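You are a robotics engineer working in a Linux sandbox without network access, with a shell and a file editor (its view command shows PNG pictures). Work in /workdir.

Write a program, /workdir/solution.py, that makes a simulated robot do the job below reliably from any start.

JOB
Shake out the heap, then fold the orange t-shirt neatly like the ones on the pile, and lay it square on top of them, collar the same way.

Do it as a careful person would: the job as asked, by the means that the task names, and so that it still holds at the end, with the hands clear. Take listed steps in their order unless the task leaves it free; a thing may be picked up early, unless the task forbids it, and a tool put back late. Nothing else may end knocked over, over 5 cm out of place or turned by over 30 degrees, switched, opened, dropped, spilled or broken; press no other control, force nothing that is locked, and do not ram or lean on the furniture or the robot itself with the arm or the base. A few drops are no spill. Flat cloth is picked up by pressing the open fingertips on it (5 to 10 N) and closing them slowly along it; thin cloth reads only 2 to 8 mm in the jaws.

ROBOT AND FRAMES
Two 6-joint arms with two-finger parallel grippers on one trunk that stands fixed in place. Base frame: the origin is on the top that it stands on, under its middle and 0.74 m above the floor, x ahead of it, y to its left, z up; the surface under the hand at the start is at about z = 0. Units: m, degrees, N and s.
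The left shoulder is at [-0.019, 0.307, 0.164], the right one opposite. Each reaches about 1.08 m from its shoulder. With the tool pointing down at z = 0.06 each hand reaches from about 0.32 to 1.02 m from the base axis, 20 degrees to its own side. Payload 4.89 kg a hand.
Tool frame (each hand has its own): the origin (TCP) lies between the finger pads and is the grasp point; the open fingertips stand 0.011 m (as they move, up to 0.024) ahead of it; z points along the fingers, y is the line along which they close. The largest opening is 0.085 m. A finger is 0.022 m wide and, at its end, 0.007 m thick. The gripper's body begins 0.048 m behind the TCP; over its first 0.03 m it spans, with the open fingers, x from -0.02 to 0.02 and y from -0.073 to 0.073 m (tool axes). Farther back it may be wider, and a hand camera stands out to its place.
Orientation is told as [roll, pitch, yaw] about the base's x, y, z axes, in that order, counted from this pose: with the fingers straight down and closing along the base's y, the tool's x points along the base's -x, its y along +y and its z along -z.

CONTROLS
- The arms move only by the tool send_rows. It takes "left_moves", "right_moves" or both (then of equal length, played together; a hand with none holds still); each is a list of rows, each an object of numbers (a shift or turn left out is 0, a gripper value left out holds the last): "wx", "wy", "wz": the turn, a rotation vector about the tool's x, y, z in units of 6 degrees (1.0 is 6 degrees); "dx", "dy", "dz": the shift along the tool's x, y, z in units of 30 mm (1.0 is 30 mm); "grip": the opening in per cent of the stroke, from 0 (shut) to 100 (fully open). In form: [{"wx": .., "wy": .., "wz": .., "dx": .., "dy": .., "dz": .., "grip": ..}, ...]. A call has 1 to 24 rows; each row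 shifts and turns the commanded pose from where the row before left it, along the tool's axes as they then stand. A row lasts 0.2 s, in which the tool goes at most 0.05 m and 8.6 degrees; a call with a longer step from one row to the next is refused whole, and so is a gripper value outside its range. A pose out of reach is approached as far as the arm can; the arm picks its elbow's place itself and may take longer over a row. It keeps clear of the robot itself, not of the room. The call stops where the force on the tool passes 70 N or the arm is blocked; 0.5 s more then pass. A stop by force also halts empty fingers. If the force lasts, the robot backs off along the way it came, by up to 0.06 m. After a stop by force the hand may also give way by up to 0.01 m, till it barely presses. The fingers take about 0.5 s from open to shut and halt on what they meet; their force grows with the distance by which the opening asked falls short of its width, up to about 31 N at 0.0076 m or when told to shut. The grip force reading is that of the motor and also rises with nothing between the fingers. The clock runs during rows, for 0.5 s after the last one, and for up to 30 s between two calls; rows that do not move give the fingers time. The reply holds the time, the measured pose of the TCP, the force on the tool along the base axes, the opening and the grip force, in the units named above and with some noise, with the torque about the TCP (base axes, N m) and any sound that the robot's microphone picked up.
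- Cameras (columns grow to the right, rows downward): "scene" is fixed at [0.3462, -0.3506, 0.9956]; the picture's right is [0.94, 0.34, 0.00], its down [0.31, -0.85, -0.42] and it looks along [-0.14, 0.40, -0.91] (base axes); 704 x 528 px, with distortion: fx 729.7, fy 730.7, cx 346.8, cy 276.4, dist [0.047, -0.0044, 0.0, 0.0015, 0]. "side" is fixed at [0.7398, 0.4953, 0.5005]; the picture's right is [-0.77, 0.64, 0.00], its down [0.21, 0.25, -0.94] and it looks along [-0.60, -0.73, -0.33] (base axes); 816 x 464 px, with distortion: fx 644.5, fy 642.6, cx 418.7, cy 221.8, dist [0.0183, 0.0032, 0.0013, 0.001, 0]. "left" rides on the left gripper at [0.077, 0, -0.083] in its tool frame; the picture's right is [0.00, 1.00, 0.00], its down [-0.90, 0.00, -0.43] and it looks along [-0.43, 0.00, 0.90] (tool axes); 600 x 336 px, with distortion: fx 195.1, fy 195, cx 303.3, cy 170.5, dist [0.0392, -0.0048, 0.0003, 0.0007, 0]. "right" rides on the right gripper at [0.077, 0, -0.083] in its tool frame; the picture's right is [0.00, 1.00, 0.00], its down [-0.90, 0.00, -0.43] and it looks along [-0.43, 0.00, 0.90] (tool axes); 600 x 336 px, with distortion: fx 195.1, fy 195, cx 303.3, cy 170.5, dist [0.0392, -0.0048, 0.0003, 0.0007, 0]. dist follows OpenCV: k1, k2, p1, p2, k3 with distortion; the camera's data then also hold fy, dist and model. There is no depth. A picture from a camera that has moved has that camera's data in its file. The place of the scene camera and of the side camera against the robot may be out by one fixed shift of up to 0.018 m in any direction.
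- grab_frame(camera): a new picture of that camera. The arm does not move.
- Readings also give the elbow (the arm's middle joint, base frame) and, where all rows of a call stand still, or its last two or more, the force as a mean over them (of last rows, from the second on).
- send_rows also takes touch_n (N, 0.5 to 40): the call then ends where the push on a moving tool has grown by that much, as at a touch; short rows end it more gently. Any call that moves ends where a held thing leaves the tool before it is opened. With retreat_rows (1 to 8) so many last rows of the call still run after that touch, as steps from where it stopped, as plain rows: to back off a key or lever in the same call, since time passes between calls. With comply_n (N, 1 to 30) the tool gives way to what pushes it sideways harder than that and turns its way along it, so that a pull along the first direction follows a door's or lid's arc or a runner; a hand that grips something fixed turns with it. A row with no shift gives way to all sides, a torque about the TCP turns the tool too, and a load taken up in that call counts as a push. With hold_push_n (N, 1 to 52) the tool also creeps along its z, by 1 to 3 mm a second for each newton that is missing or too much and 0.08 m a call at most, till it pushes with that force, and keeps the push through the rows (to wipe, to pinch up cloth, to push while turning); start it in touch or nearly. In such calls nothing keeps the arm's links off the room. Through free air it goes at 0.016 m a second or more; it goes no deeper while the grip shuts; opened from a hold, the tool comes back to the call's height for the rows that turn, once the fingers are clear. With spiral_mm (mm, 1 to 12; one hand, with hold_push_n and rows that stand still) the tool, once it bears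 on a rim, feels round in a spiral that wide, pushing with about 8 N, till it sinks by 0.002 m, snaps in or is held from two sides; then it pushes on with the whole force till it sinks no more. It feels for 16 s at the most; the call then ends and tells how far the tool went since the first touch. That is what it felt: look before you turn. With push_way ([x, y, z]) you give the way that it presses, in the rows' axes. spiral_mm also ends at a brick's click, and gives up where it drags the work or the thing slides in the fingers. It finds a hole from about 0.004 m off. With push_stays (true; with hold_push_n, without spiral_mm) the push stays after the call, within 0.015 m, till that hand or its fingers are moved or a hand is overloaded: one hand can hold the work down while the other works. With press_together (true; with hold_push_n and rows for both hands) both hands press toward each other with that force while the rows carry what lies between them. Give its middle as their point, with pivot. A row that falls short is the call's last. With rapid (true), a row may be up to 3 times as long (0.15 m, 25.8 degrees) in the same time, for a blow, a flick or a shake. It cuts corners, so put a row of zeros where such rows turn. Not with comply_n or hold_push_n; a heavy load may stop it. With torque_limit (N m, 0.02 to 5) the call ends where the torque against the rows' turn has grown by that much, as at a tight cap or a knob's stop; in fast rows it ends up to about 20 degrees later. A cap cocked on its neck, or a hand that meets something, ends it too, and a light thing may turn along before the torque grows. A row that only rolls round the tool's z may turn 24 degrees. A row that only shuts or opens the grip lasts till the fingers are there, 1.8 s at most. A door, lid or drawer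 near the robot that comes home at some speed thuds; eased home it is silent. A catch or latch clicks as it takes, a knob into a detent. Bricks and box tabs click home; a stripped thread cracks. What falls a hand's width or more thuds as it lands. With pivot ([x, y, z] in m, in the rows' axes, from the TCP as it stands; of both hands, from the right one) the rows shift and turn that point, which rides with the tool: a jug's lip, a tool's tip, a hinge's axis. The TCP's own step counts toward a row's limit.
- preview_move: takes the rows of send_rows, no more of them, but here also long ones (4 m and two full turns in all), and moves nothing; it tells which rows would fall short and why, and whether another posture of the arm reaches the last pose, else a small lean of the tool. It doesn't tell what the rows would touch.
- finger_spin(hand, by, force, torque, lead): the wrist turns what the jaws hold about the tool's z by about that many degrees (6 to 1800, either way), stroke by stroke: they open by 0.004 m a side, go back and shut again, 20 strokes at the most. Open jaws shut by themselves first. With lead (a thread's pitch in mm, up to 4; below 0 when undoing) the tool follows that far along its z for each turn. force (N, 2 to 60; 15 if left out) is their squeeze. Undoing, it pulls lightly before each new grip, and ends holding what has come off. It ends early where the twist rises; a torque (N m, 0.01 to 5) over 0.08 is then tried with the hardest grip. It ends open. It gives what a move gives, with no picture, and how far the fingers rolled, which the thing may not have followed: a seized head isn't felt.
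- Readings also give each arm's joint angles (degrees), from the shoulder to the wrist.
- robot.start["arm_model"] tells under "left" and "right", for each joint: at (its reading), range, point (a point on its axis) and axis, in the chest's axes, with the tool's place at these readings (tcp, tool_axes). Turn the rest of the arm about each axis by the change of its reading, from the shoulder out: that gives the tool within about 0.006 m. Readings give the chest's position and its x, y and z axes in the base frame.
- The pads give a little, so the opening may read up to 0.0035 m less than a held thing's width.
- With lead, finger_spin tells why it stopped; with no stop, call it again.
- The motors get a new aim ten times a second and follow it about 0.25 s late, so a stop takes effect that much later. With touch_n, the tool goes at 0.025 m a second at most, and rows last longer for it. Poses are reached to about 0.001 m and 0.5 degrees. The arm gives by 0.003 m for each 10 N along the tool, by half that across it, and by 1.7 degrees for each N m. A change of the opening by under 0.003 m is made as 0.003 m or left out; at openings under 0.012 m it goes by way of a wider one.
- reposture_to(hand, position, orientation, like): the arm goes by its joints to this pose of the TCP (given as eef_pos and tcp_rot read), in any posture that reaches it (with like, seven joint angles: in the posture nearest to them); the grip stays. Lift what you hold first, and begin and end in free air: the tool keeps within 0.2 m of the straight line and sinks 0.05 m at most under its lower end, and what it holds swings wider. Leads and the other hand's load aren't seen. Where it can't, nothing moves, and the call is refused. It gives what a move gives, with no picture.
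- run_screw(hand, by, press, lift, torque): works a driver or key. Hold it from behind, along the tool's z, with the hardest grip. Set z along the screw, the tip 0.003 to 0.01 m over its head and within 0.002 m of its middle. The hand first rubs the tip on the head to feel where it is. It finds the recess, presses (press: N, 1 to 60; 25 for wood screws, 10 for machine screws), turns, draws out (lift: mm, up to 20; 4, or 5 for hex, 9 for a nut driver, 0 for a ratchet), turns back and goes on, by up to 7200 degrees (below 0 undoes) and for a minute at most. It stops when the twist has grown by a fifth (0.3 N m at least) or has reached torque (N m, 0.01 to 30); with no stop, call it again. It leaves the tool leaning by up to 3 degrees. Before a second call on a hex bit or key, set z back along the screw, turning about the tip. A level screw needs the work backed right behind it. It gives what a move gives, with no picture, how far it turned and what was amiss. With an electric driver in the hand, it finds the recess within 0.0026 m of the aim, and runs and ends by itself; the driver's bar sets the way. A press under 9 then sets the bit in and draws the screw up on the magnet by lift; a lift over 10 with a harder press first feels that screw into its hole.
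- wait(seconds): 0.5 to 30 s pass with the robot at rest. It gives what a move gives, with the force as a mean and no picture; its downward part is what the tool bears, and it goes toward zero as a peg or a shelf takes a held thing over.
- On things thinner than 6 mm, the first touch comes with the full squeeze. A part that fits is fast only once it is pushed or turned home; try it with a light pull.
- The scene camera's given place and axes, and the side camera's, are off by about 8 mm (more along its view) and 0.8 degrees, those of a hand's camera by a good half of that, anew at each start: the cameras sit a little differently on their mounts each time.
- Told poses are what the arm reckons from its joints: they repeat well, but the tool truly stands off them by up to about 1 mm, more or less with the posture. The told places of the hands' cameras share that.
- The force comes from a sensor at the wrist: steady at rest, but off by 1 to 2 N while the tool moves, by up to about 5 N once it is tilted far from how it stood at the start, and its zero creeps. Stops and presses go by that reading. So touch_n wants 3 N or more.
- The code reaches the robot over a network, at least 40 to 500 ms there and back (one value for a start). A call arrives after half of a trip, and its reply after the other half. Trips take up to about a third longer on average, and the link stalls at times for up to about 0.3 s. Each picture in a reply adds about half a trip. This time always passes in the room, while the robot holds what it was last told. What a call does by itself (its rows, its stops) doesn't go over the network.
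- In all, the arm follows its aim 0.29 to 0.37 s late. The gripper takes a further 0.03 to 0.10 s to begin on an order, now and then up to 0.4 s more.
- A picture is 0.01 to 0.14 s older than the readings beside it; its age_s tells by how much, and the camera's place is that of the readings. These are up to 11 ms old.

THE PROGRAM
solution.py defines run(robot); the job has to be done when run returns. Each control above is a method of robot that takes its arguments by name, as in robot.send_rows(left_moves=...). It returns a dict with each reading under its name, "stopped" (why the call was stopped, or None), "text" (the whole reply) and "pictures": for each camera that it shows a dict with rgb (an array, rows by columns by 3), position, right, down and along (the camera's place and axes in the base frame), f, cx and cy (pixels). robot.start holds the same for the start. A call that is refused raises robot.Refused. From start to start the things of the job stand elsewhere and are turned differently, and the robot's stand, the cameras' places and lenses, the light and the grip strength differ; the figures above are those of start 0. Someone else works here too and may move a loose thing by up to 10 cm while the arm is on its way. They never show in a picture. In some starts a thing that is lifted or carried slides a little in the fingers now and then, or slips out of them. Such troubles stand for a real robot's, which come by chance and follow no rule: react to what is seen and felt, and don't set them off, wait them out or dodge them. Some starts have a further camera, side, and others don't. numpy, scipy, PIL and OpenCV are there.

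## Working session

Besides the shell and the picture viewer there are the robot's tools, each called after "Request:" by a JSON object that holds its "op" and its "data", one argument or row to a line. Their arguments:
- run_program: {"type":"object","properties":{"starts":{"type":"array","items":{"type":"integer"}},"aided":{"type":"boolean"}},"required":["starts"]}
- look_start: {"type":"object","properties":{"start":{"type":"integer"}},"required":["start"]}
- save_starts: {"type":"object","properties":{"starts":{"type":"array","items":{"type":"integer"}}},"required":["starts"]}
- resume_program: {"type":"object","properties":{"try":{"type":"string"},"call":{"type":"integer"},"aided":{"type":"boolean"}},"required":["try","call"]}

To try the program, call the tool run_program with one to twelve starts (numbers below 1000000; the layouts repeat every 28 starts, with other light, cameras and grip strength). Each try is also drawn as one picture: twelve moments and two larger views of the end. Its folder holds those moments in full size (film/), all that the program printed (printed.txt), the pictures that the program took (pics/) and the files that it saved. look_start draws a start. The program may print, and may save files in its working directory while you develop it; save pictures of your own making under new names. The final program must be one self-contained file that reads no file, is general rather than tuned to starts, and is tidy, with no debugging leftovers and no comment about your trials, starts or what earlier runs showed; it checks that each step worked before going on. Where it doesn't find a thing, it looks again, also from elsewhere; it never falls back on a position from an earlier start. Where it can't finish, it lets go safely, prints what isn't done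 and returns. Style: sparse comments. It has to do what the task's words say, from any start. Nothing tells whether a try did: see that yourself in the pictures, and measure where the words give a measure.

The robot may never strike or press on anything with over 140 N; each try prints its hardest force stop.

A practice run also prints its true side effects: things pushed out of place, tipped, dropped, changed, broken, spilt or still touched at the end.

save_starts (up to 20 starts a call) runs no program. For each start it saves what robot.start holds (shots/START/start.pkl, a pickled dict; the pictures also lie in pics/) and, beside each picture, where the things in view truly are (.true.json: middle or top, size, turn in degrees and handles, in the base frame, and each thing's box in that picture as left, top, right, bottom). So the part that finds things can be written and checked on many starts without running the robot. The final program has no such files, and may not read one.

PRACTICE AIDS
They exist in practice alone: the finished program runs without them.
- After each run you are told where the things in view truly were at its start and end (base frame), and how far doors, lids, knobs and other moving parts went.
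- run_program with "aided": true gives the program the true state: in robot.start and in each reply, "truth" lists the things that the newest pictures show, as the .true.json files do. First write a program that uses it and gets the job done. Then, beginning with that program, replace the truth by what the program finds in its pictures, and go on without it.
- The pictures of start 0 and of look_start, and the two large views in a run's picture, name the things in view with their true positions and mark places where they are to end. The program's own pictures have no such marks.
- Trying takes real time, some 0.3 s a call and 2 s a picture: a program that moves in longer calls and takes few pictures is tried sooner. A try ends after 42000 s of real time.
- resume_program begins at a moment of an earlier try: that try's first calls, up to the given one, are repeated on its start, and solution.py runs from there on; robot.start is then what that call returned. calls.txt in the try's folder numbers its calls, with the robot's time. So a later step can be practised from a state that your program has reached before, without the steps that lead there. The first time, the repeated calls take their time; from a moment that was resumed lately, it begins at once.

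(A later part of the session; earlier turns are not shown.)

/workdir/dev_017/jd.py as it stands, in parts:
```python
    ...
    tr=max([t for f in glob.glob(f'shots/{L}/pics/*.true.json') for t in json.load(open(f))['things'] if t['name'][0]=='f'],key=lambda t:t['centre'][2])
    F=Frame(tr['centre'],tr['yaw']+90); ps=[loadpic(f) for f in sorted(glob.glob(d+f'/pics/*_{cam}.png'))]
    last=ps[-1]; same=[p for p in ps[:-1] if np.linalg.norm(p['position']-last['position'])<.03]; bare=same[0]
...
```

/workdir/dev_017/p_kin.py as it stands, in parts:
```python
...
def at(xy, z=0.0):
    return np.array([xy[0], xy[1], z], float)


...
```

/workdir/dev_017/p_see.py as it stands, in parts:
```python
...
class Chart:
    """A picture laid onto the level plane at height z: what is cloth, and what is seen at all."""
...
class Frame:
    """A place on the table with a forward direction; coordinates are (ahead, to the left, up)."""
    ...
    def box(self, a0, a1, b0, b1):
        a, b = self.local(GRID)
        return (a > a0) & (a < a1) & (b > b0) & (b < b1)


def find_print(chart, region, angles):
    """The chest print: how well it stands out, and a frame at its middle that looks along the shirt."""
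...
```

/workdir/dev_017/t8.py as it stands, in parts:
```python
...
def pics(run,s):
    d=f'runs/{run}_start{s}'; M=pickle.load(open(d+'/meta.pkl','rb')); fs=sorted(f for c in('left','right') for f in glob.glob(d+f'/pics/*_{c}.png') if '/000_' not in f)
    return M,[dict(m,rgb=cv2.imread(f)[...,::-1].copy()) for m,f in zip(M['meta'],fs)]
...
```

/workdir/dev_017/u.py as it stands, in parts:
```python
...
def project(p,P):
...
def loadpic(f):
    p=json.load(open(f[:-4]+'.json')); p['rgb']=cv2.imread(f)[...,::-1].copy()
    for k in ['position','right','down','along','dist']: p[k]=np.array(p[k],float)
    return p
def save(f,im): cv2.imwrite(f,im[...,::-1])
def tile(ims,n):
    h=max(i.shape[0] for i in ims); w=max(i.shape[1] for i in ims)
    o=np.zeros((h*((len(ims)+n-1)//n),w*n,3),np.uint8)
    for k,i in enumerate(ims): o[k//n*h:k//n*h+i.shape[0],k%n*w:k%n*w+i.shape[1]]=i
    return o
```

View /workdir/v/a.jpg

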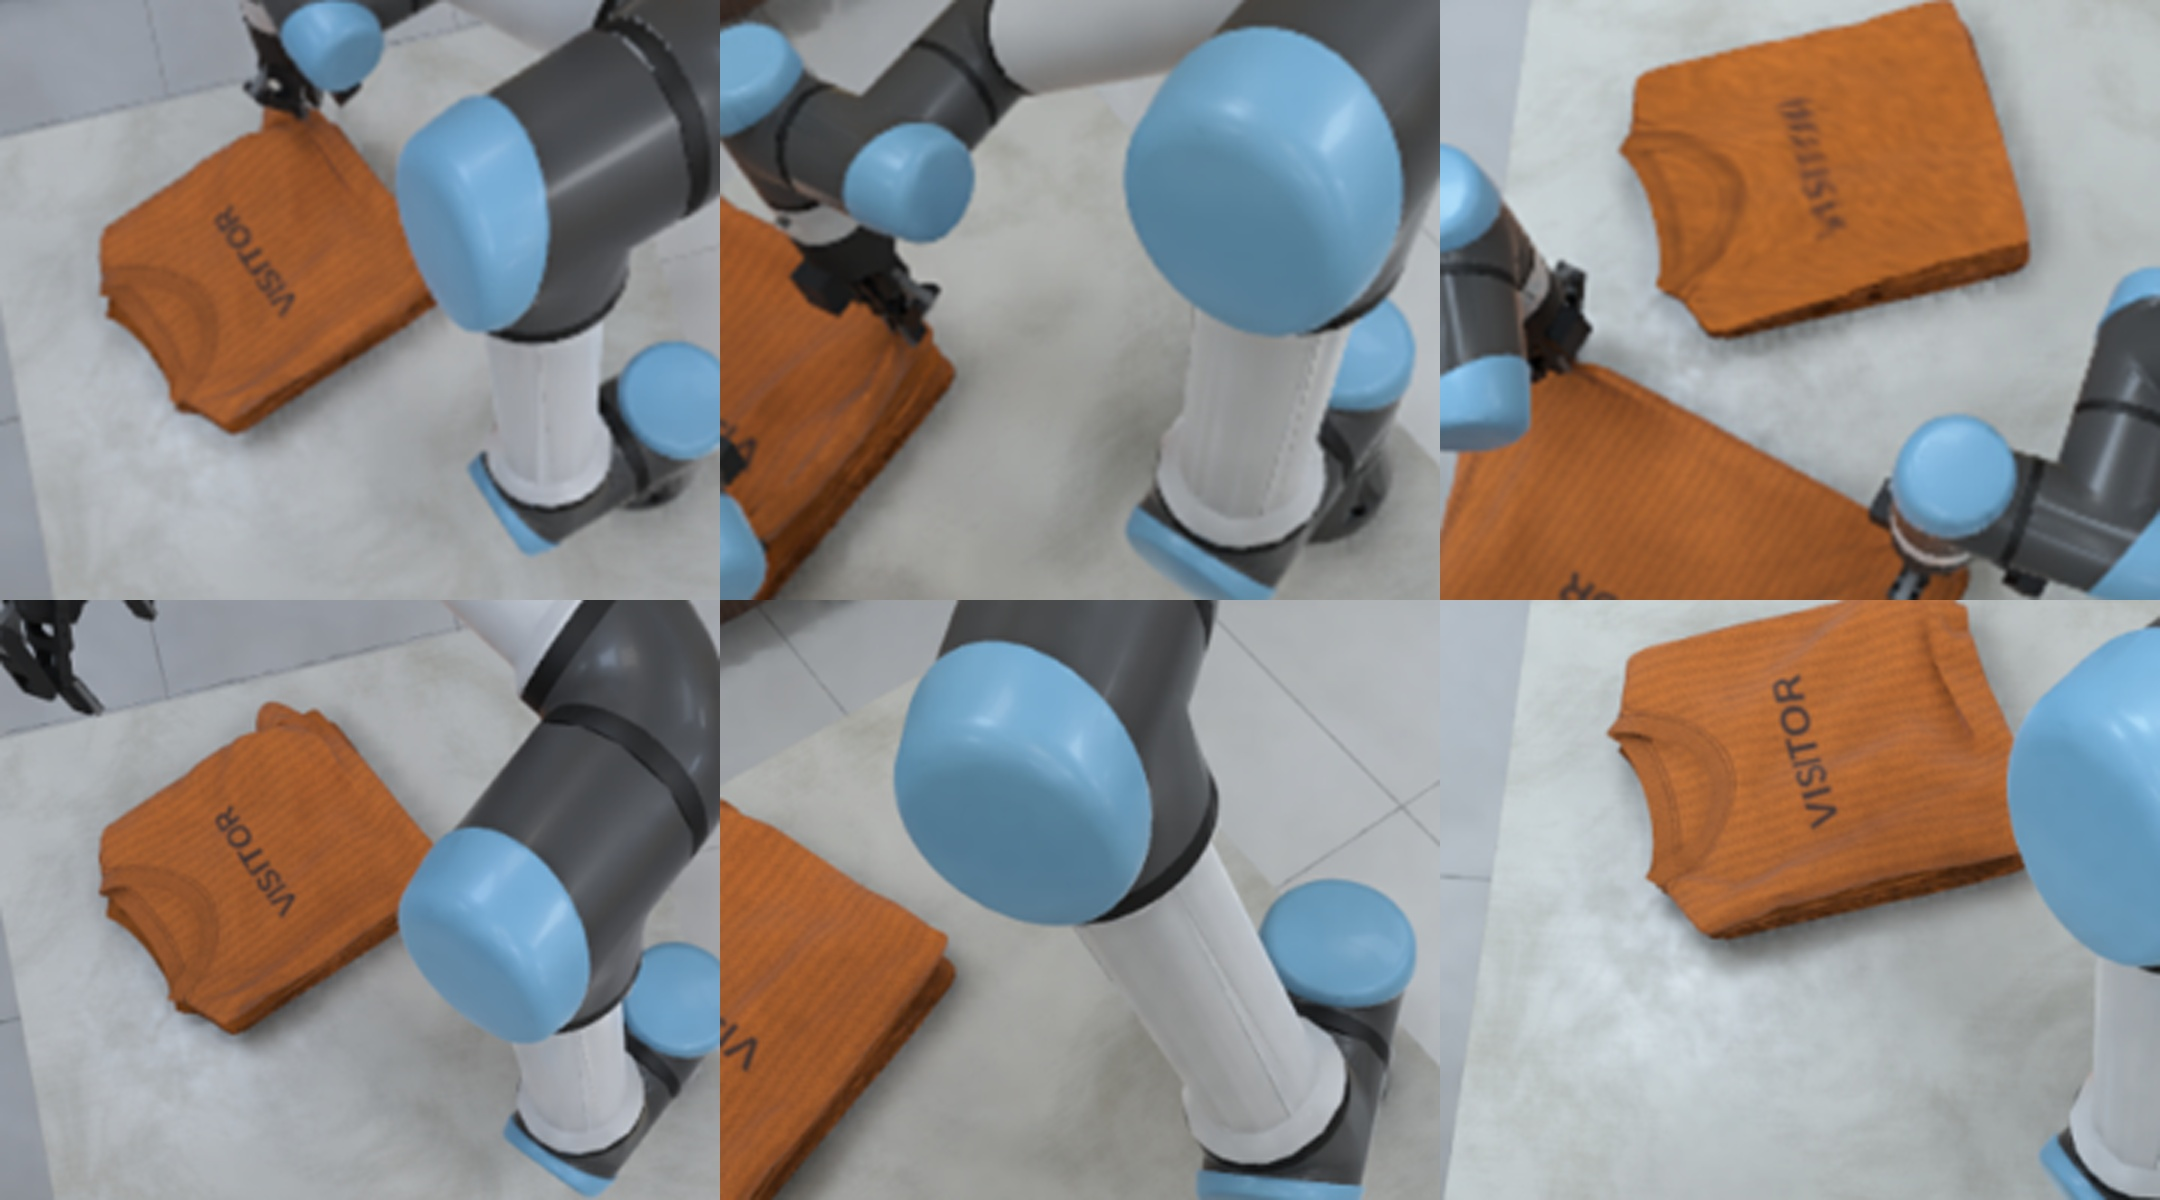

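```bash
cd /workdir && cat dev/p_rig.py; cat dev/mock.py | head -90; cat dev/d1.py
```

```text
# -------------------------------------------------------------------- motion

NIP = 0.02      # from the TCP to where pinched cloth leaves the fingers
APART = 0.018   # extra room between the two arms


class Rig:
    """Both arms: checked paths are queued as poses and sent as rows."""

    def __init__(self, robot):
        self.robot = robot
        chest = np.array(robot.start["chest position"])
        self.arm = {h: Arm(robot.start["arm_model"][h], chest) for h in HANDS}
        self.queue, self.upright = [], {}
        self.rim = (heading(0), np.inf)
        self.random = np.random.default_rng(0)
        self._read(robot.start)
        self.grip = {h: 100.0 * min(self.opening(h) / 0.085, 1) for h in HANDS}

    def _read(self, reply):
        self.reply = reply
        self.pose = {h: (np.array(reply[h + "_eef_pos"], float),
                         Rotation.from_euler("xyz", reply[h + "_tcp_rot"], degrees=True).as_matrix() @ TOOL_DOWN)
                     for h in HANDS}
        self.sent = dict(self.pose)
        self.q = {h: np.delete(np.array(reply[h + "_joint angles"], float), 2) for h in HANDS}

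    def clock(self):
        return self.reply["time_s"]

    def opening(self, hand):
        return self.reply[hand + "_opening"]

    def force(self, hand):
        return np.array(self.reply[hand + "_wrist_force"], float)

    def tip(self, hand):
        return self.pose[hand][0] + NIP * self.pose[hand][1][:, 2]

    def holds(self, hand):
        return self.grip[hand] == 0 and self.opening(hand) > 0.0008

    def body(self, hand, q=None):
        return self.arm[hand].body(self.q[hand] if q is None else q, self.grip[hand] * 0.00085)

    def room(self, q, moving=HANDS, extra=None):
        things = MAST if extra is None else np.vstack([MAST, extra])
        width = {h: self.grip[h] * 0.00085 for h in HANDS}
        between = gaps(*(self.body(h, q[h]) for h in HANDS)).min() - APART
        return min(between, *(self.arm[h].room(q[h], width[h], things, self.rim) for h in moving))

    def joints(self, poses, least=0.005):
        """Joint angles of both arms for these poses, or None where out of reach or too tight."""
        q = dict(self.q)
        for h, pose in poses.items():
            q[h] = self.arm[h].solve(*pose)
            if q[h] is None:
                return None
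        return q if self.room(q, tuple(poses)) > least else None

    def _push(self, steps, rapid):
        for poses, q in steps:
            self.pose, self.q = {**self.pose, **poses}, q
            self.queue.append((rapid, {h: (*pose, self.grip[h]) for h, pose in poses.items()}))

    def _rows(self, hand, steps):
        p, axes = self.sent[hand]
        for step in steps:
            if hand not in step:
                yield {"dx": 0.0}
                continue
            shift = axes.T @ (step[hand][0] - p) / 0.03
            turn = Rotation.from_matrix(axes.T @ step[hand][1]).as_rotvec(degrees=True) / 6
            p, axes, grip = step[hand]
            yield dict(zip(("dx", "dy", "dz", "wx", "wy", "wz", "grip"), map(float, (*shift, *turn, grip))))

    def play(self, **options):
        """Send what is queued; tells why it stopped early, if it did."""
        runs = [list(run) for moving, run in itertools.groupby(self.queue, bool) if moving]
        self.queue, chunks = [], []
        for run in runs:
            calls = -(-len(run) // 24)
            chunks += [run[k * len(run) // calls:(k + 1) * len(run) // calls] for k in range(calls)]
        for chunk in chunks:
            steps = [step for _, step in chunk]
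            moves = {h + "_moves": list(self._rows(h, steps)) for h in HANDS if any(h in step for step in steps)}
            if any(rapid for rapid, _ in chunk):
                moves["rapid"] = True
            try:
                self._read(self.robot.send_rows(**moves, **options))
            except self.robot.Refused as refusal:
                raise Failed(str(refusal))
            if self.reply["stopped"]:
                return self.reply["stopped"]
        return None

    def send(self):
        stopped = self.play()
        if any(self.grip[h] == 0 and not self.holds(h) for h in HANDS):
            raise Failed("the cloth slipped out")
        if stopped:
            raise Failed(stopped)

    def forget(self):
        """Drop what is planned and start afresh from where the arms are."""
        self.queue = []
        self._read(self.robot.wait(seconds=0.5))
        self.grip = {h: 0.0 if 0.0008 < self.opening(h) < 0.02 else np.clip(self.opening(h) / 0.00085, 40, 100) for h in HANDS}
        self.upright = {h: down(bearing(axes[:, 1]) - 90) for h, (_, axes) in self.pose.items()}

    def possible(self, action):
        """Plan an action without moving, to see whether the arms can do it."""
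        saved = dict(self.pose), dict(self.q), dict(self.grip), dict(self.upright), list(self.queue)
        try:
            action()
            return True
        except Failed:
            return False
        finally:
            self.pose, self.q, self.grip, self.upright, self.queue = saved

    @staticmethod
    def _spaced(samples, step, turn):
        """Pick evenly spaced samples (poses, joints) so that no row is too long."""
        cost = [max(max(np.linalg.norm(b[0][h][0] - a[0][h][0]) / step, turn_between(a[0][h][1], b[0][h][1]) / turn,
                        np.abs(b[1][h] - a[1][h]).max() / (turn + 8)) for h in b[0])
                for a, b in zip(samples, samples[1:])]
        total = np.concatenate([[0], np.cumsum(np.maximum(cost, 1e-6))])
        count = max(int(np.ceil(total[-1] - 1e-6)), 1)
        picked = []
        for place in np.interp(np.linspace(0, total[-1], count + 1)[1:], total, np.arange(len(total))):
            k = min(int(place), len(samples) - 2)
            a, b, t = samples[k], samples[k + 1], place - k
            picked.append(({h: blend(a[0][h], b[0][h], t) for h in b[0]}, {h: a[1][h] + t * (b[1][h] - a[1][h]) for h in HANDS}))
        return picked

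    def trace(self, waypoints, start=None, least=0.005):
        """Samples along straight lines through the waypoints ({hand: pose}), or None."""
        here = start or {h: self.pose[h] for h in waypoints[0]}
        samples = [(here, self.q if start is None else self.joints(start, least))]
        if samples[0][1] is None:
            return None
        least = min(least, self.room(samples[0][1], tuple(here)) - 0.002)
        for goal in waypoints:
            count = 1 + int(max(np.linalg.norm(goal[h][0] - here[h][0]) / 0.03 + turn_between(goal[h][1], here[h][1]) / 8 for h in goal))
            for k in range(1, count + 1):
                poses = {h: blend(here[h], goal[h], k / count) for h in goal}
                q = self.joints(poses, least)
                if q is None or max(np.abs(q[h] - samples[-1][1][h]).max() for h in HANDS) > 45:
                    return None
                samples.append((poses, q))
            here = goal
        return samples

    def glide(self, *waypoints, speed=0.24):
        samples = self.trace(waypoints)
        if samples is None:
            raise Failed("no clear path")
        rapid = speed > 0.245
        self._push(self._spaced(samples, speed * 0.2, 20 if rapid else 8.2), rapid)

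    def travel(self, goals, avoid=None, speed=0.5):
        """Move in joint space round all obstacles to the given poses."""
        end = self.joints(goals)
        if end is None:
            raise OutOfReach("a pose is out of reach")
        moving = tuple(goals)

        def room(q):
            return min(self.room(q, moving, avoid), *(self.arm[h].pose(q[h])[0][2] - 0.04 for h in moving))

        least = min(0.03, room(self.q) - 0.004, room(end) - 0.004)

        def leg(a, b):
            count = 2 + int(max(np.abs(b[h] - a[h]).max() for h in moving) / 3)
            path = [{h: a[h] + (b[h] - a[h]) * k / count for h in HANDS} for k in range(1, count + 1)]
            return path if all(room(q) > least for q in path[count // 2::-1] + path[count // 2:]) else None

        path = leg(self.q, end)
        for attempt in range(600):
            if path:
                break
            via = [dict(self.q), dict(self.q)]
            for h in moving:
                detour = self.random.normal(size=6) * (8 + attempt / 12) * np.array([1, 1, 1, 1, 0.5, 0.5])
                for q, t in zip(via, np.sort(self.random.uniform(0, 1, 2))):
                    q[h] = np.clip(self.q[h] + t * (end[h] - self.q[h]) + detour, self.arm[h].low + 5, self.arm[h].high - 5)
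                    q[h][2], q[h][4] = max(q[h][2], 22), np.clip(q[h][4], 20, 160)
            if all(room(q) > least for q in via):
                first = leg(self.q, via[0])
                last = first and leg(via[1], end)
                middle = last and leg(*via)
                path = middle and first + middle + last
        if not path:
            raise Failed("no way round")
        samples = [({h: self.arm[h].pose(q[h]) for h in moving}, q) for q in [self.q] + path]
        samples[0], samples[-1] = ({h: self.pose[h] for h in moving}, self.q), (goals, end)
        rapid = speed > 0.245
        self._push(self._spaced(samples, speed * 0.2, 20 if rapid else 8.2), rapid)

    def pause(self, rows, hands=HANDS):
        self._push([({h: self.pose[h] for h in hands}, self.q)] * rows, False)

    def settle(self):
        """End the call here, which leaves the cloth a moment to come to rest."""
        self.queue.append(None)

    def look(self, camera):
        """A picture, with the parts of the robot that may stand in it."""
        self.send()
        bodies = [self.body(h)[:7 if h == camera else None] for h in HANDS]
        return dict(self.robot.grab_frame(camera=camera)["pictures"][camera], bodies=np.vstack(bodies))

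    def strain(self, hand, pose, things):
        """How awkward a pose is, with its joint angles; infinite where it cannot be taken."""
        arm = self.arm[hand]
        q = arm.solve(*pose, margin=6)
        if q is None:
            return np.inf, None
        room = arm.room(q, self.grip[hand] * 0.00085, things, self.rim)
        if room < 0.008:
            return np.inf, None
        short = np.array([(0.035 - room) / 0.012, (36 - q[2]) / 8, (abs(q[4] - 90) - 50) / 10, (abs(q[5]) - 145) / 12])
        return (np.maximum(short, 0) ** 2).sum(), q

    def _tilts(self, hand, path, others):
        """The cheapest way to lean the tool along a path of upright poses."""
        arm = self.arm[hand]
        layer = [(0.0, self.pose[hand], self.q[hand], None)]
        for (p, axes), other in zip(path, others):
            out = unit(at(p - arm.base))
            things = MAST if other is None else np.vstack([MAST, other])
            before = np.array([node[2] for node in layer])
            spent = np.array([node[0] for node in layer])
            fresh = []
            for sideways in (0, -25, 25):
                for tilt in range(-36, 121, 12):
                    leaning = spin(np.cross(out, UP), tilt) @ spin(out, sideways) @ axes
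                    pose = p - NIP * leaning[:, 2], leaning
                    cost, q = self.strain(hand, pose, things)
                    if q is not None:
                        total = spent + (((before - q) / 35) ** 2).sum(1)
                        cost += ((tilt / 50) ** 2 + (sideways / 35) ** 2) * (4 if p[2] < 0.12 else 1)
                        fresh.append((total.min() + cost, pose, q, layer[total.argmin()]))
            if not fresh:
                return None
            layer = fresh
        node, nodes = min(layer, key=lambda n: n[0]), []
        while node[3] is not None:
            nodes.insert(0, node)
            node = node[3]
        return nodes

    def steer(self, paths, speed=0.24):
        """Lead the fingertips along paths of upright poses, leaning each tool as far as reach and room ask."""
        count = len(next(iter(paths.values())))
        for order in (list(paths), list(paths)[::-1]):
            plan = {}
            for h in order:
                o = OTHER[h]
                if o in plan:
                    others = [swollen(self.body(o, node[2]), APART) for node in plan[o]]
                else:
                    others = [None if o in paths else swollen(self.body(o), APART)] * count
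                plan[h] = self._tilts(h, paths[h], others)
                if plan[h] is None:
                    break
            else:
                waypoints = [{h: plan[h][k][1] for h in paths} for k in range(count)]
                if self.trace(waypoints):
                    self.upright = {**self.upright, **{h: paths[h][-1][1] for h in paths}}
                    return self.glide(*waypoints, speed=speed)
        raise Failed("no clear path")
import pickle,sys,numpy as np
from scipy.spatial.transform import Rotation
class Mock:
    class Refused(Exception): pass
    def __init__(s,i,G):
        s.start=pickle.load(open(f'/workdir/shots/{i}/start.pkl','rb')); s.G=G
        import json
        s.start['truth']=json.load(open(f'/workdir/shots/{i}/pics/000_scene.true.json'))['things']
        s.arm={h:G['Arm'](s.start['arm_model'][h],np.array(s.start['chest position'])) for h in G['HANDS']}
        s.st=dict(s.start); s.st['text']=''
        s.hook=None
    def pose(s,h): return np.array(s.st[h+'_eef_pos']),Rotation.from_euler('xyz',s.st[h+'_tcp_rot'],degrees=True).as_matrix()@np.diag([-1.,1,-1])
    def send_rows(s,**kw):
        st=dict(s.st); k=3 if kw.get('rapid') else 1
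        for h in ('left','right'):
            rows=kw.get(h+'_moves')
            if not rows: continue
            assert len(rows)<=24
            n=len(rows); p,R=s.pose(h)
            for r in rows:
                d=np.array([r.get(a,0) for a in('dx','dy','dz')])*.03; w=np.array([r.get(a,0) for a in('wx','wy','wz')])*6
                assert np.linalg.norm(d)<=.05*k and np.linalg.norm(w)<=8.6*k,(h,d,w,k)
                p=p+R@d; R=R@Rotation.from_rotvec(w,degrees=True).as_matrix()
                q=s.arm[h].solve(p,R,0); assert q is not None,(h,p)
                if 'grip' in r:
                    assert 0<=r['grip']<=100
                    st[h+'_opening']=max(r["grip"]*.00085,.006)
            st[h+'_eef_pos']=list(p); st[h+'_tcp_rot']=list(Rotation.from_matrix(R@np.diag([-1.,1,-1])).as_euler('xyz',degrees=True)); st[h+'_joint angles']=list(np.insert(q,2,0))
        st['time_s']+=n*.2+.9; s.st=st
        if s.hook: s.hook(s)
        return s.st
    def wait(s,seconds):
        s.st=dict(s.st); s.st['time_s']+=seconds+.4; return s.st
    def grab_frame(s,camera):
        s.st['time_s']+=.6
        p=dict(s.start['pictures'][camera])
        if camera in('left','right'):
            c,R=s.pose(camera); p['position']=c+R@[.077,0,-.083]; p['right']=R@[0,1,0]; p['down']=R@[-.903,0,-.4295]; p['along']=R@[-.4295,0,.903]
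        return {'pictures':{camera:p},'truth':s.st['truth']}
if __name__=='__main__':
    G={}; exec(compile(open('/workdir/solution.py').read(),'solution.py','exec'),G)
    for i in sys.argv[1:]: G['run'](Mock(int(i),G))

VAR={}
#VAR
P=dict(notes=7)
class MockJob(Job):
    def read_table(s,pics):
        import json,glob
        L=s.L; tr=max([t for f in glob.glob(f'/workdir/shots/{L}/pics/*.true.json') for t in json.load(open(f))['things'] if t['name'][0]=='f'],key=lambda t:t['centre'][2])
        s.tp=Frame(tr['centre'],tr['yaw']+90); s.heap=at(s.spy.tr['centre']); s.edge=.5 if L in(2,3,10,15,26) else .45
        s.side=-1 if L==4 else 1; s.near='right' if s.side>0 else 'left'; s.table=Frame((0,0),45*s.side,s.side); s.middle=s.table(s.edge-.245,-.235); s.rig.rim=s.table.ahead,s.edge
        s.n=0; s.rng=np.random.default_rng(int(MOCK)); s.J=lambda k: s.rng.uniform(-k,k)*(MOCK!='1'); s.looks=getattr(s,'looks',0)+1
        return s.tp.origin
    def feel_top(s):
        if 'relook' in FAULT and s.looks<3: raise NotSeen('mock')
        s.top=.032; Job.feel_top(s); s.level=.039; s.rig.bias[s.near]*=0
    def outline(s,pic): return s.tp,np.array([.349,.273]),Frame(s.tp(.008),s.tp.angle)
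    def study(s,hand,place,read):
        n=[0]
        def r(pic):
            n[0]+=1
            if n[0]==1 and 'relook' in FAULT: raise NotSeen('mock')
            return read(pic)
        return Job.study(s,hand,place,r)
    def read_top(s,pic,above=0): return s.mark
    def check(s,pic):
        s.checks=getattr(s,'checks',0)+1
        if 'redo' in FAULT and s.checks==1: raise Failed('mock redo')
    def shirt(s,c,z=0,region=True):
        import inspect; who=[f.function for f in inspect.stack()[1:3]]
        if who[0]=='find_heap':
            p=at(s.spy.tr['own_corners'][2]); q=s.heap
            if getattr(s,'flipped',0): p=s.table(.15,-.47); q=s.table(.2,-.2)
        elif who[0]=='pinch_end': p=Frame(s.middle,55*(1 if s.rig.holds('left') else -1))(-.15+s.J(.06),s.J(.04)); q=s.middle
        else: p=s.middle+[-.02+s.J(.06),-.1+s.J(.06),0]; q=p+[.1,.04,0]
        f=Frame(p,bearing(q-p)+s.J(25)); a,b=f.local(GRID); return (a>0)&(a<.12)&(abs(b)<a*.5)|(np.hypot(a-.15,b)<.09)
    def lower_end(s,*c):
        import inspect; who=inspect.stack()[1].function
        if who=='pinch_corner': return s.shirt(c),None
        s.n+=1; diag=s.n in(1,3)
        globals()['find_hem']=lambda *a: None if diag or (s.n==2 and 'curl' in FAULT) else (s.middle+[-.02+s.J(.035),.25+s.J(.03),0],s.middle+[-.045+s.J(.035),-.21+s.J(.03),0])
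        if s.n==2 and 'curl' not in FAULT: s.n=9
        return np.ones(100 if diag else 5000),None
    def read_flat(s,pic,lane):
        s.flats=getattr(s,'flats',0)+1
        if 'flip' in FAULT and s.flats==1: s.flipped=1; raise Failed('mock flip',(OTHER[s.near],unit(-s.table.left-.4*s.table.ahead)))
        return Frame(lane(-.11+s.J(.04),s.J(.02)),lane.angle+s.J(5))
    def read_half(s,pic,bench): e=Frame(bench(s.J(.02),s.J(.02)),bench.angle+s.J(4)); return e,.185,s.J(.02)
FAULT=__import__('os').environ.get('FAULT','')
def run(robot):
    import pickle,traceback,inspect,io
    out=_sys.stdout
    _sys.stdout=open('log.txt','w') if not MOCK else io.StringIO() if 'quiet' in FAULT else out
    L=layout(robot); spy=Spy(robot); P.update(VAR.get(L,{})); print('layout',L,VAR.get(L))
    job=(MockJob if MOCK else Job)(spy); job.L=L; job.spy=spy; rig=job.rig; meta=[]; notes=[]
    if MOCK:
        ws=iter([.77,.66]*9)
        def stretch():
            w=next(ws); rig.bring(rig.span()[0],w,(0,.6)); rig.send(); return w
        rig.stretch=stretch
    photo=rig.photo
    def logged(h):
        pic=photo(h); meta.append(dict({k:v for k,v in pic.items() if k!='rgb'},call=spy.n,cam=h,truth=spy.tr,who=[f.function for f in inspect.stack()[1:5]])); return pic
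    rig.photo=logged
    fault=[P.pop('f',None)]
    if fault[0]=='right': job.keeper='right'
    if fault[0]=='redo':
        chk=job.check
        def check(pic):
            chk(pic)
            if fault.pop() if fault else 0: raise Failed('forced redo')
        job.check=check
    if fault[0] in('slip','drop') and not MOCK:
        shake=rig.shake
        def faulty(hands,*a):
            who=inspect.stack()[1].function
            if fault and (fault[0],who) in(('slip','lay_flat'),('drop','trail')):
                fault.pop(); rig.send(); rig._read(spy.send_rows(left_moves=[dict(grip=30.)]*3)); rig._read(spy.send_rows(left_moves=[dict(grip=0.)]*3))
            shake(hands,*a)
        rig.shake=faulty
    for name in ('survey','get_hold','take_tip','spread','take_hem','lay_flat','halve','track_pile','stack','pat','check'):
        def wrap(f,name=name):
            def g(*a,**k):
                print('==',name,flush=True)
                try: r=f(*a,**k)
                except Failed as e:
                    notes.append('%s@%d: %s %s'%(name,spy.n,str(e)[:60],[f.name+':%d'%f.lineno for f in traceback.extract_tb(e.__traceback__)][1:4])); print('!!',notes[-1],flush=True)
                    if not MOCK: spy.grab_frame(camera='scene')
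                    if len(notes)>=P.get('notes',4): raise RuntimeError('enough')
                    raise
                if name=='survey':
                    print('edge',job.table.angle,job.edge,'top',job.top,'bias',rig.bias[job.near],'pile',job.pile.origin,job.pile.angle,job.size,'mark',job.pile.local(job.mark.origin))
                if name==P.get('stop'): notes.append('edge %.1f %.3f top %.3f pile %s %.1f'%(job.table.angle,job.edge,job.top,np.round(job.pile.origin[:2],3),job.pile.angle) if name=='survey' else ''); raise RuntimeError('stop')
                return r
            return g
        setattr(job,name,wrap(getattr(job,name)))
    try:
        job.run(); notes.append('ok')
    except Exception as e:
        traceback.print_exc(file=_sys.stdout); notes.append('FAILED %r'%e)
    if not MOCK:
        for c in ('side','scene'):
            if c in robot.start['pictures']: q=spy.grab_frame(camera=c)
        print('END',q.get('truth'))
        pickle.dump(dict(meta=meta,pile=hasattr(job,'pile') and (job.pile.origin,job.pile.angle,job.size,job.top),end=q.get('truth')),open('meta.pkl','wb'))
        _sys.stdout.close()
    _sys.stdout=out; print(L,'t=%.0f'%spy.last['time_s'],'; '.join(notes))
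```

```bash
cd /workdir && python3 - <<'EOF'
import json,glob
for L in range(28):
    tr=max([t for f in glob.glob(f'shots/{L}/pics/*.true.json') for t in json.load(open(f))['things'] if t['name'][0]=='f'],key=lambda t:t['centre'][2])
    print(L,tr['centre'],tr['yaw'])
EOF
python3 dev/jd.py 017 2016,2017,2018,2019,2020,2021,2022,2023,2024,2025,2026,2027
```

```text
0 [0.578, -0.368, 0.029] -49.0
1 [0.548, -0.406, 0.029] -34.0
2 [0.589, -0.248, 0.029] -30.0
3 [0.565, -0.341, 0.029] -45.0
4 [0.441, 0.491, 0.029] 67.0
5 [0.593, -0.359, 0.029] -23.0
6 [0.549, -0.305, 0.029] -55.0
7 [0.61, -0.35, 0.029] -43.0
8 [0.588, -0.411, 0.029] -42.0
9 [0.601, -0.354, 0.029] -48.0
10 [0.55, -0.34, 0.029] -47.0
11 [0.558, -0.395, 0.029] -44.0
12 [0.548, -0.371, 0.029] -23.0
13 [0.559, -0.296, 0.029] -36.0
14 [0.576, -0.345, 0.029] -35.0
15 [0.573, -0.236, 0.029] -52.0
16 [0.607, -0.373, 0.029] -34.0
17 [0.555, -0.355, 0.029] -26.0
18 [0.587, -0.366, 0.029] -24.0
19 [0.571, -0.303, 0.029] -42.0
20 [0.58, -0.344, 0.029] -32.0
21 [0.559, -0.315, 0.029] -34.0
22 [0.575, -0.382, 0.029] -51.0
23 [0.574, -0.291, 0.029] -50.0
24 [0.577, -0.398, 0.029] -35.0
25 [0.521, -0.393, 0.029] -37.0
26 [0.578, -0.254, 0.029] -33.0
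27 [0.566, -0.374, 0.029] -46.0
2016 bare pile 0.352 x 0.275 | outline a -0.181..0.184 b -0.152..0.142 | print shift 0.014 -0.001 turn 1.5
2017 bare pile 0.350 x 0.273 | outline a -0.187..0.171 b -0.136..0.151 | print shift 0.002 0.004 turn 3.0
2018 bare pile 0.356 x 0.277 | outline a -0.191..0.179 b -0.155..0.152 | print shift 0.011 -0.003 turn -0.9
2019 bare pile 0.351 x 0.274 | outline a -0.172..0.186 b -0.166..0.154 | print shift 0.016 0.005 turn 2.4
2020 bare pile 0.352 x 0.275 | outline a -0.180..0.175 b -0.138..0.143 | print shift 0.000 -0.005 turn -5.8
2021 bare pile 0.348 x 0.272 | outline a -0.191..0.176 b -0.146..0.146 | print shift 0.013 -0.005 turn 0.9
2022 bare pile 0.352 x 0.274 | outline a -0.180..0.178 b -0.154..0.144 | print shift 0.012 -0.000 turn 2.2
2023 bare pile 0.348 x 0.271 | outline a -0.190..0.164 b -0.157..0.138 | print shift 0.005 -0.005 turn 1.3
2024 bare pile 0.357 x 0.279 | outline a -0.218..0.162 b -0.148..0.161 | print shift -0.012 0.007 turn -2.6
2025 bare pile 0.363 x 0.283 | outline a -0.195..0.170 b -0.147..0.160 | print shift -0.004 0.014 turn 0.6
2026 bare pile 0.354 x 0.276 | outline a -0.201..0.171 b -0.135..0.155 | print shift 0.002 0.006 turn 3.1
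2027 bare pile 0.351 x 0.274 | outline a -0.183..0.176 b -0.151..0.152 | print shift 0.011 0.001 turn 0.5
```

View /workdir/v/fin.jpg

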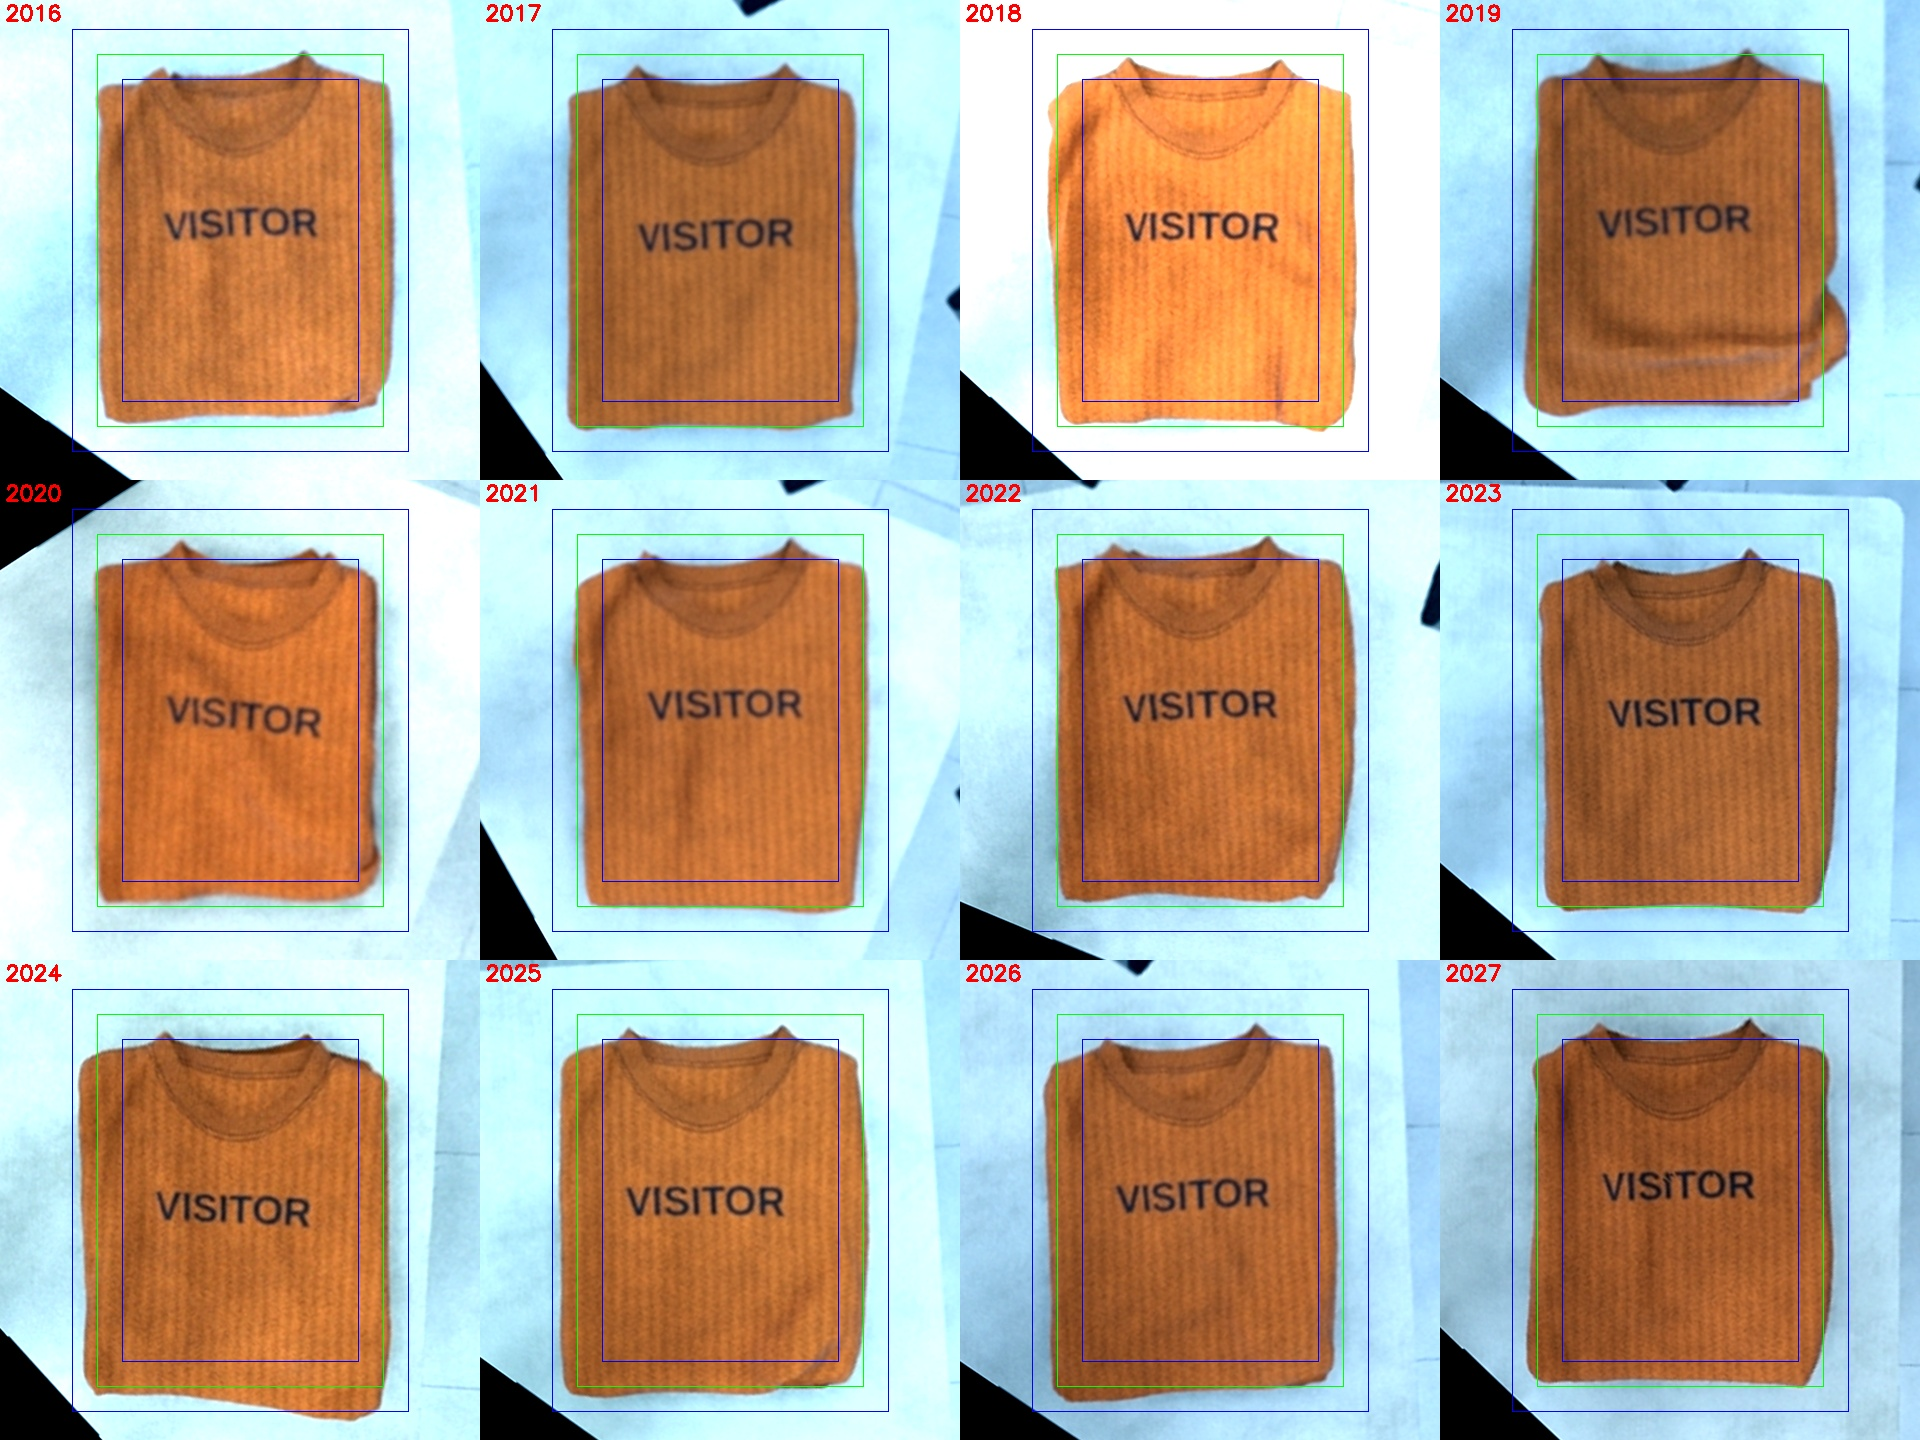

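```bash
cd /workdir && cat dev/r1.py; cat dev/mk.sh; cat dev/dbg.py; cat > dev/hz.py <<'EOF'
import sys
from t8 import *
# hz.py run:start,... : zoomed, contrast-raised half folds
ims=[]
for rs in sys.argv[1].split(','):
    run,s=rs.split(':'); d=f'runs/{run}_start{s}'; L=int(s)%28; cam='left' if L==4 else 'right'; sd=-1 if L==4 else 1
    p=loadpic(sorted(glob.glob(d+f'/pics/*_{cam}.png'))[-2])
    f=Frame(at(p['position']),110 if sd>0 else 135); c=Chart(p,.006)
    _,m=find_print(c,f.box(-.25,.25,-.25,.25),f.angle+np.arange(-14,15,2))
    r=.001; a,b=np.meshgrid(np.arange(200,-230,-1)*r,np.arange(320,-320,-1)*r,indexing='ij')
    u,v=project(p,m(a,b,.006)); im=cv2.remap(p['rgb'],u.astype('f4'),v.astype('f4'),cv2.INTER_CUBIC)
    g=cv2.GaussianBlur(im[...,0].astype('f4'),(0,0),2.2); k=np.median(g[250:380,200:440]); im=np.clip((g/k-1)*600+140,0,255).astype(np.uint8); im=np.dstack([im]*3)
    cv2.putText(im,s,(6,20),0,.7,(255,0,0),2); ims.append(im)
save('v/a.jpg',tile(ims,3))
EOF
python3 dev/hz.py 017:2019,018:2028,018:2033,018:2034,017:2016,017:2025,018:2037,018:2036,018:2039
```

```text
SKEW=0.2
#VAR
def run(robot):
    import pickle,traceback
    out=_sys.stdout; _sys.stdout=open('log.txt','w')
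    print(list(robot.start.keys()))
    spy=Spy(robot); job=Job(spy); rig=job.rig; meta=[]
    job.edge=.447; job.side=-1; job.near='left'; job.table=Frame((0,0),-45,-1); job.middle=job.table(job.edge-.245,-.235); rig.rim=job.table.ahead,job.edge
    if robot.start['time_s']<200: job.top=.036; job.level=.0392; rig.bias['left']=np.array([.00117,.00203,.00033]); job.pile=Frame((.4442,.4885),155.88); job.size=np.array([.3482,.272]); job.mark=Frame(job.pile(.0076,-.0006),155.88)
    else: job.edge=.456; job.top=.0271; job.level=.0402; rig.bias['left']=np.array([.009545,.00248,.00252]); job.pile=Frame((.44566,.48987),156.1); job.size=np.array([.3497,.2732]); job.mark=Frame(job.pile(.00916,-.00076),156.1)
    job.held=1; rig.forget()
    photo=rig.photo
    def logged(h):
        pic=photo(h); meta.append(dict({k:v for k,v in pic.items() if k!='rgb'},call=spy.n,cam=h,truth=spy.tr,who=['x'])); return pic
    rig.photo=logged
    send=spy.send_rows
    def send_rows(**kw):
        q=send(**kw)
        if 0<q['left_opening']<.02 and 0<q['right_opening']<.02 and q['left_eef_pos'][1]>.3:
            for c in ('scene','side'): spy.grab_frame(camera=c)
        return q
    spy.send_rows=send_rows; notes=[]
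    try:
        job.stack(job.bench()); notes.append(spy.tr['top_z'])
        job.smooth()
        m=job.study('left',job.pile.origin,lambda p: job.read_top(p,.025)); notes+=[spy.tr['top_z'],np.round(job.mark.local(m.origin),3),round(m.angle-job.mark.angle,1)]
    except Exception as e:
        traceback.print_exc(file=_sys.stdout); notes.append('FAILED %r'%e)
    rig.park('left'); rig.send()
    for c in ('side','scene'): q=spy.grab_frame(camera=c)
    pickle.dump(dict(meta=meta,pile=(job.pile.origin,job.pile.angle,job.size,job.top),end=q.get('truth')),open('meta.pkl','wb'))
    _sys.stdout.close(); _sys.stdout=out; print(notes)
#!/bin/bash
# mk.sh exp [mock starts]
cd /workdir; e=$1; shift
cat dev/p_kin.py dev/p_rig.py $(ls dev/p_see.py 2>/dev/null) dev/p_hand.py dev/p_job.py dev/dbg.py > solution.py; echo "MOCK=__import__('os').environ.get('MOCK')" >> solution.py; cat dev/$e.py >> solution.py
[ $# -gt 0 ] && MOCK=1 python3 dev/mock.py "$@"
exit 0

import time as _time, sys as _sys
class Spy:
    def __init__(s,r): s.r=r; s.start=r.start; s.Refused=r.Refused; s.t0=_time.time(); s.n=0; s.last=r.start; s.tr=None; s._truth(r.start,False)
    def _truth(s,q,show=True):
        for t in q.get('truth') or []:
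            if t['name'].startswith('orange'):
                s.tr=t
                if show: print('      T',t['own_corners'],t['neck'],'open',t['lies_open'],'top',t['top_z'])
    def __getattr__(s,name):
        def f(**kw):
            q=getattr(s.r,name)(**kw); s.n+=1
            if 'time_s' in q:
                s.last=q
                n=len(kw.get('left_moves') or kw.get('right_moves') or [])
                print('%3d %s%d%s t=%.1f r=%.0f'%(s.n,name[:4],n,''.join(' '+k[:5] for k in kw if 'moves' not in k),q['time_s'],_time.time()-s.t0),q['stopped'] or '',*['|%s %.3f %.3f %.3f F%.1f,%.1f,%.1f o%.1f'%(h[0],*q[h+'_eef_pos'],*q[h+'_wrist_force'],1000*q[h+'_opening']) for h in HANDS],'open',[t.get('lies_open') for t in q.get('truth') or []][:1],flush=True)
                ex=[l for l in q['text'].split('\n') if l and not l.startswith(('time_s','left','right','chest'))]
                if ex: print('      X',ex)
                s._truth(q,False)
            else:
                print('%3d %s %s'%(s.n,name,kw.get('camera','')),flush=True); s._truth(q,kw.get('camera')!='side')
            return q
        return f
def layout(robot):
    for t in robot.start.get('truth') or []:
        if tuple(t['centre'][:2]) in PILES: return PILES[tuple(t['centre'][:2])]
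PILES={(0.578, -0.368): 0, (0.548, -0.406): 1, (0.589, -0.248): 2, (0.565, -0.341): 3, (0.441, 0.491): 4, (0.593, -0.359): 5, (0.549, -0.305): 6, (0.61, -0.35): 7, (0.588, -0.411): 8, (0.601, -0.354): 9, (0.55, -0.34): 10, (0.558, -0.395): 11, (0.548, -0.371): 12, (0.559, -0.296): 13, (0.576, -0.345): 14, (0.573, -0.236): 15, (0.607, -0.373): 16, (0.555, -0.355): 17, (0.587, -0.366): 18, (0.571, -0.303): 19, (0.58, -0.344): 20, (0.559, -0.315): 21, (0.575, -0.382): 22, (0.574, -0.291): 23, (0.577, -0.398): 24, (0.521, -0.393): 25, (0.578, -0.254): 26, (0.566, -0.374): 27}
```

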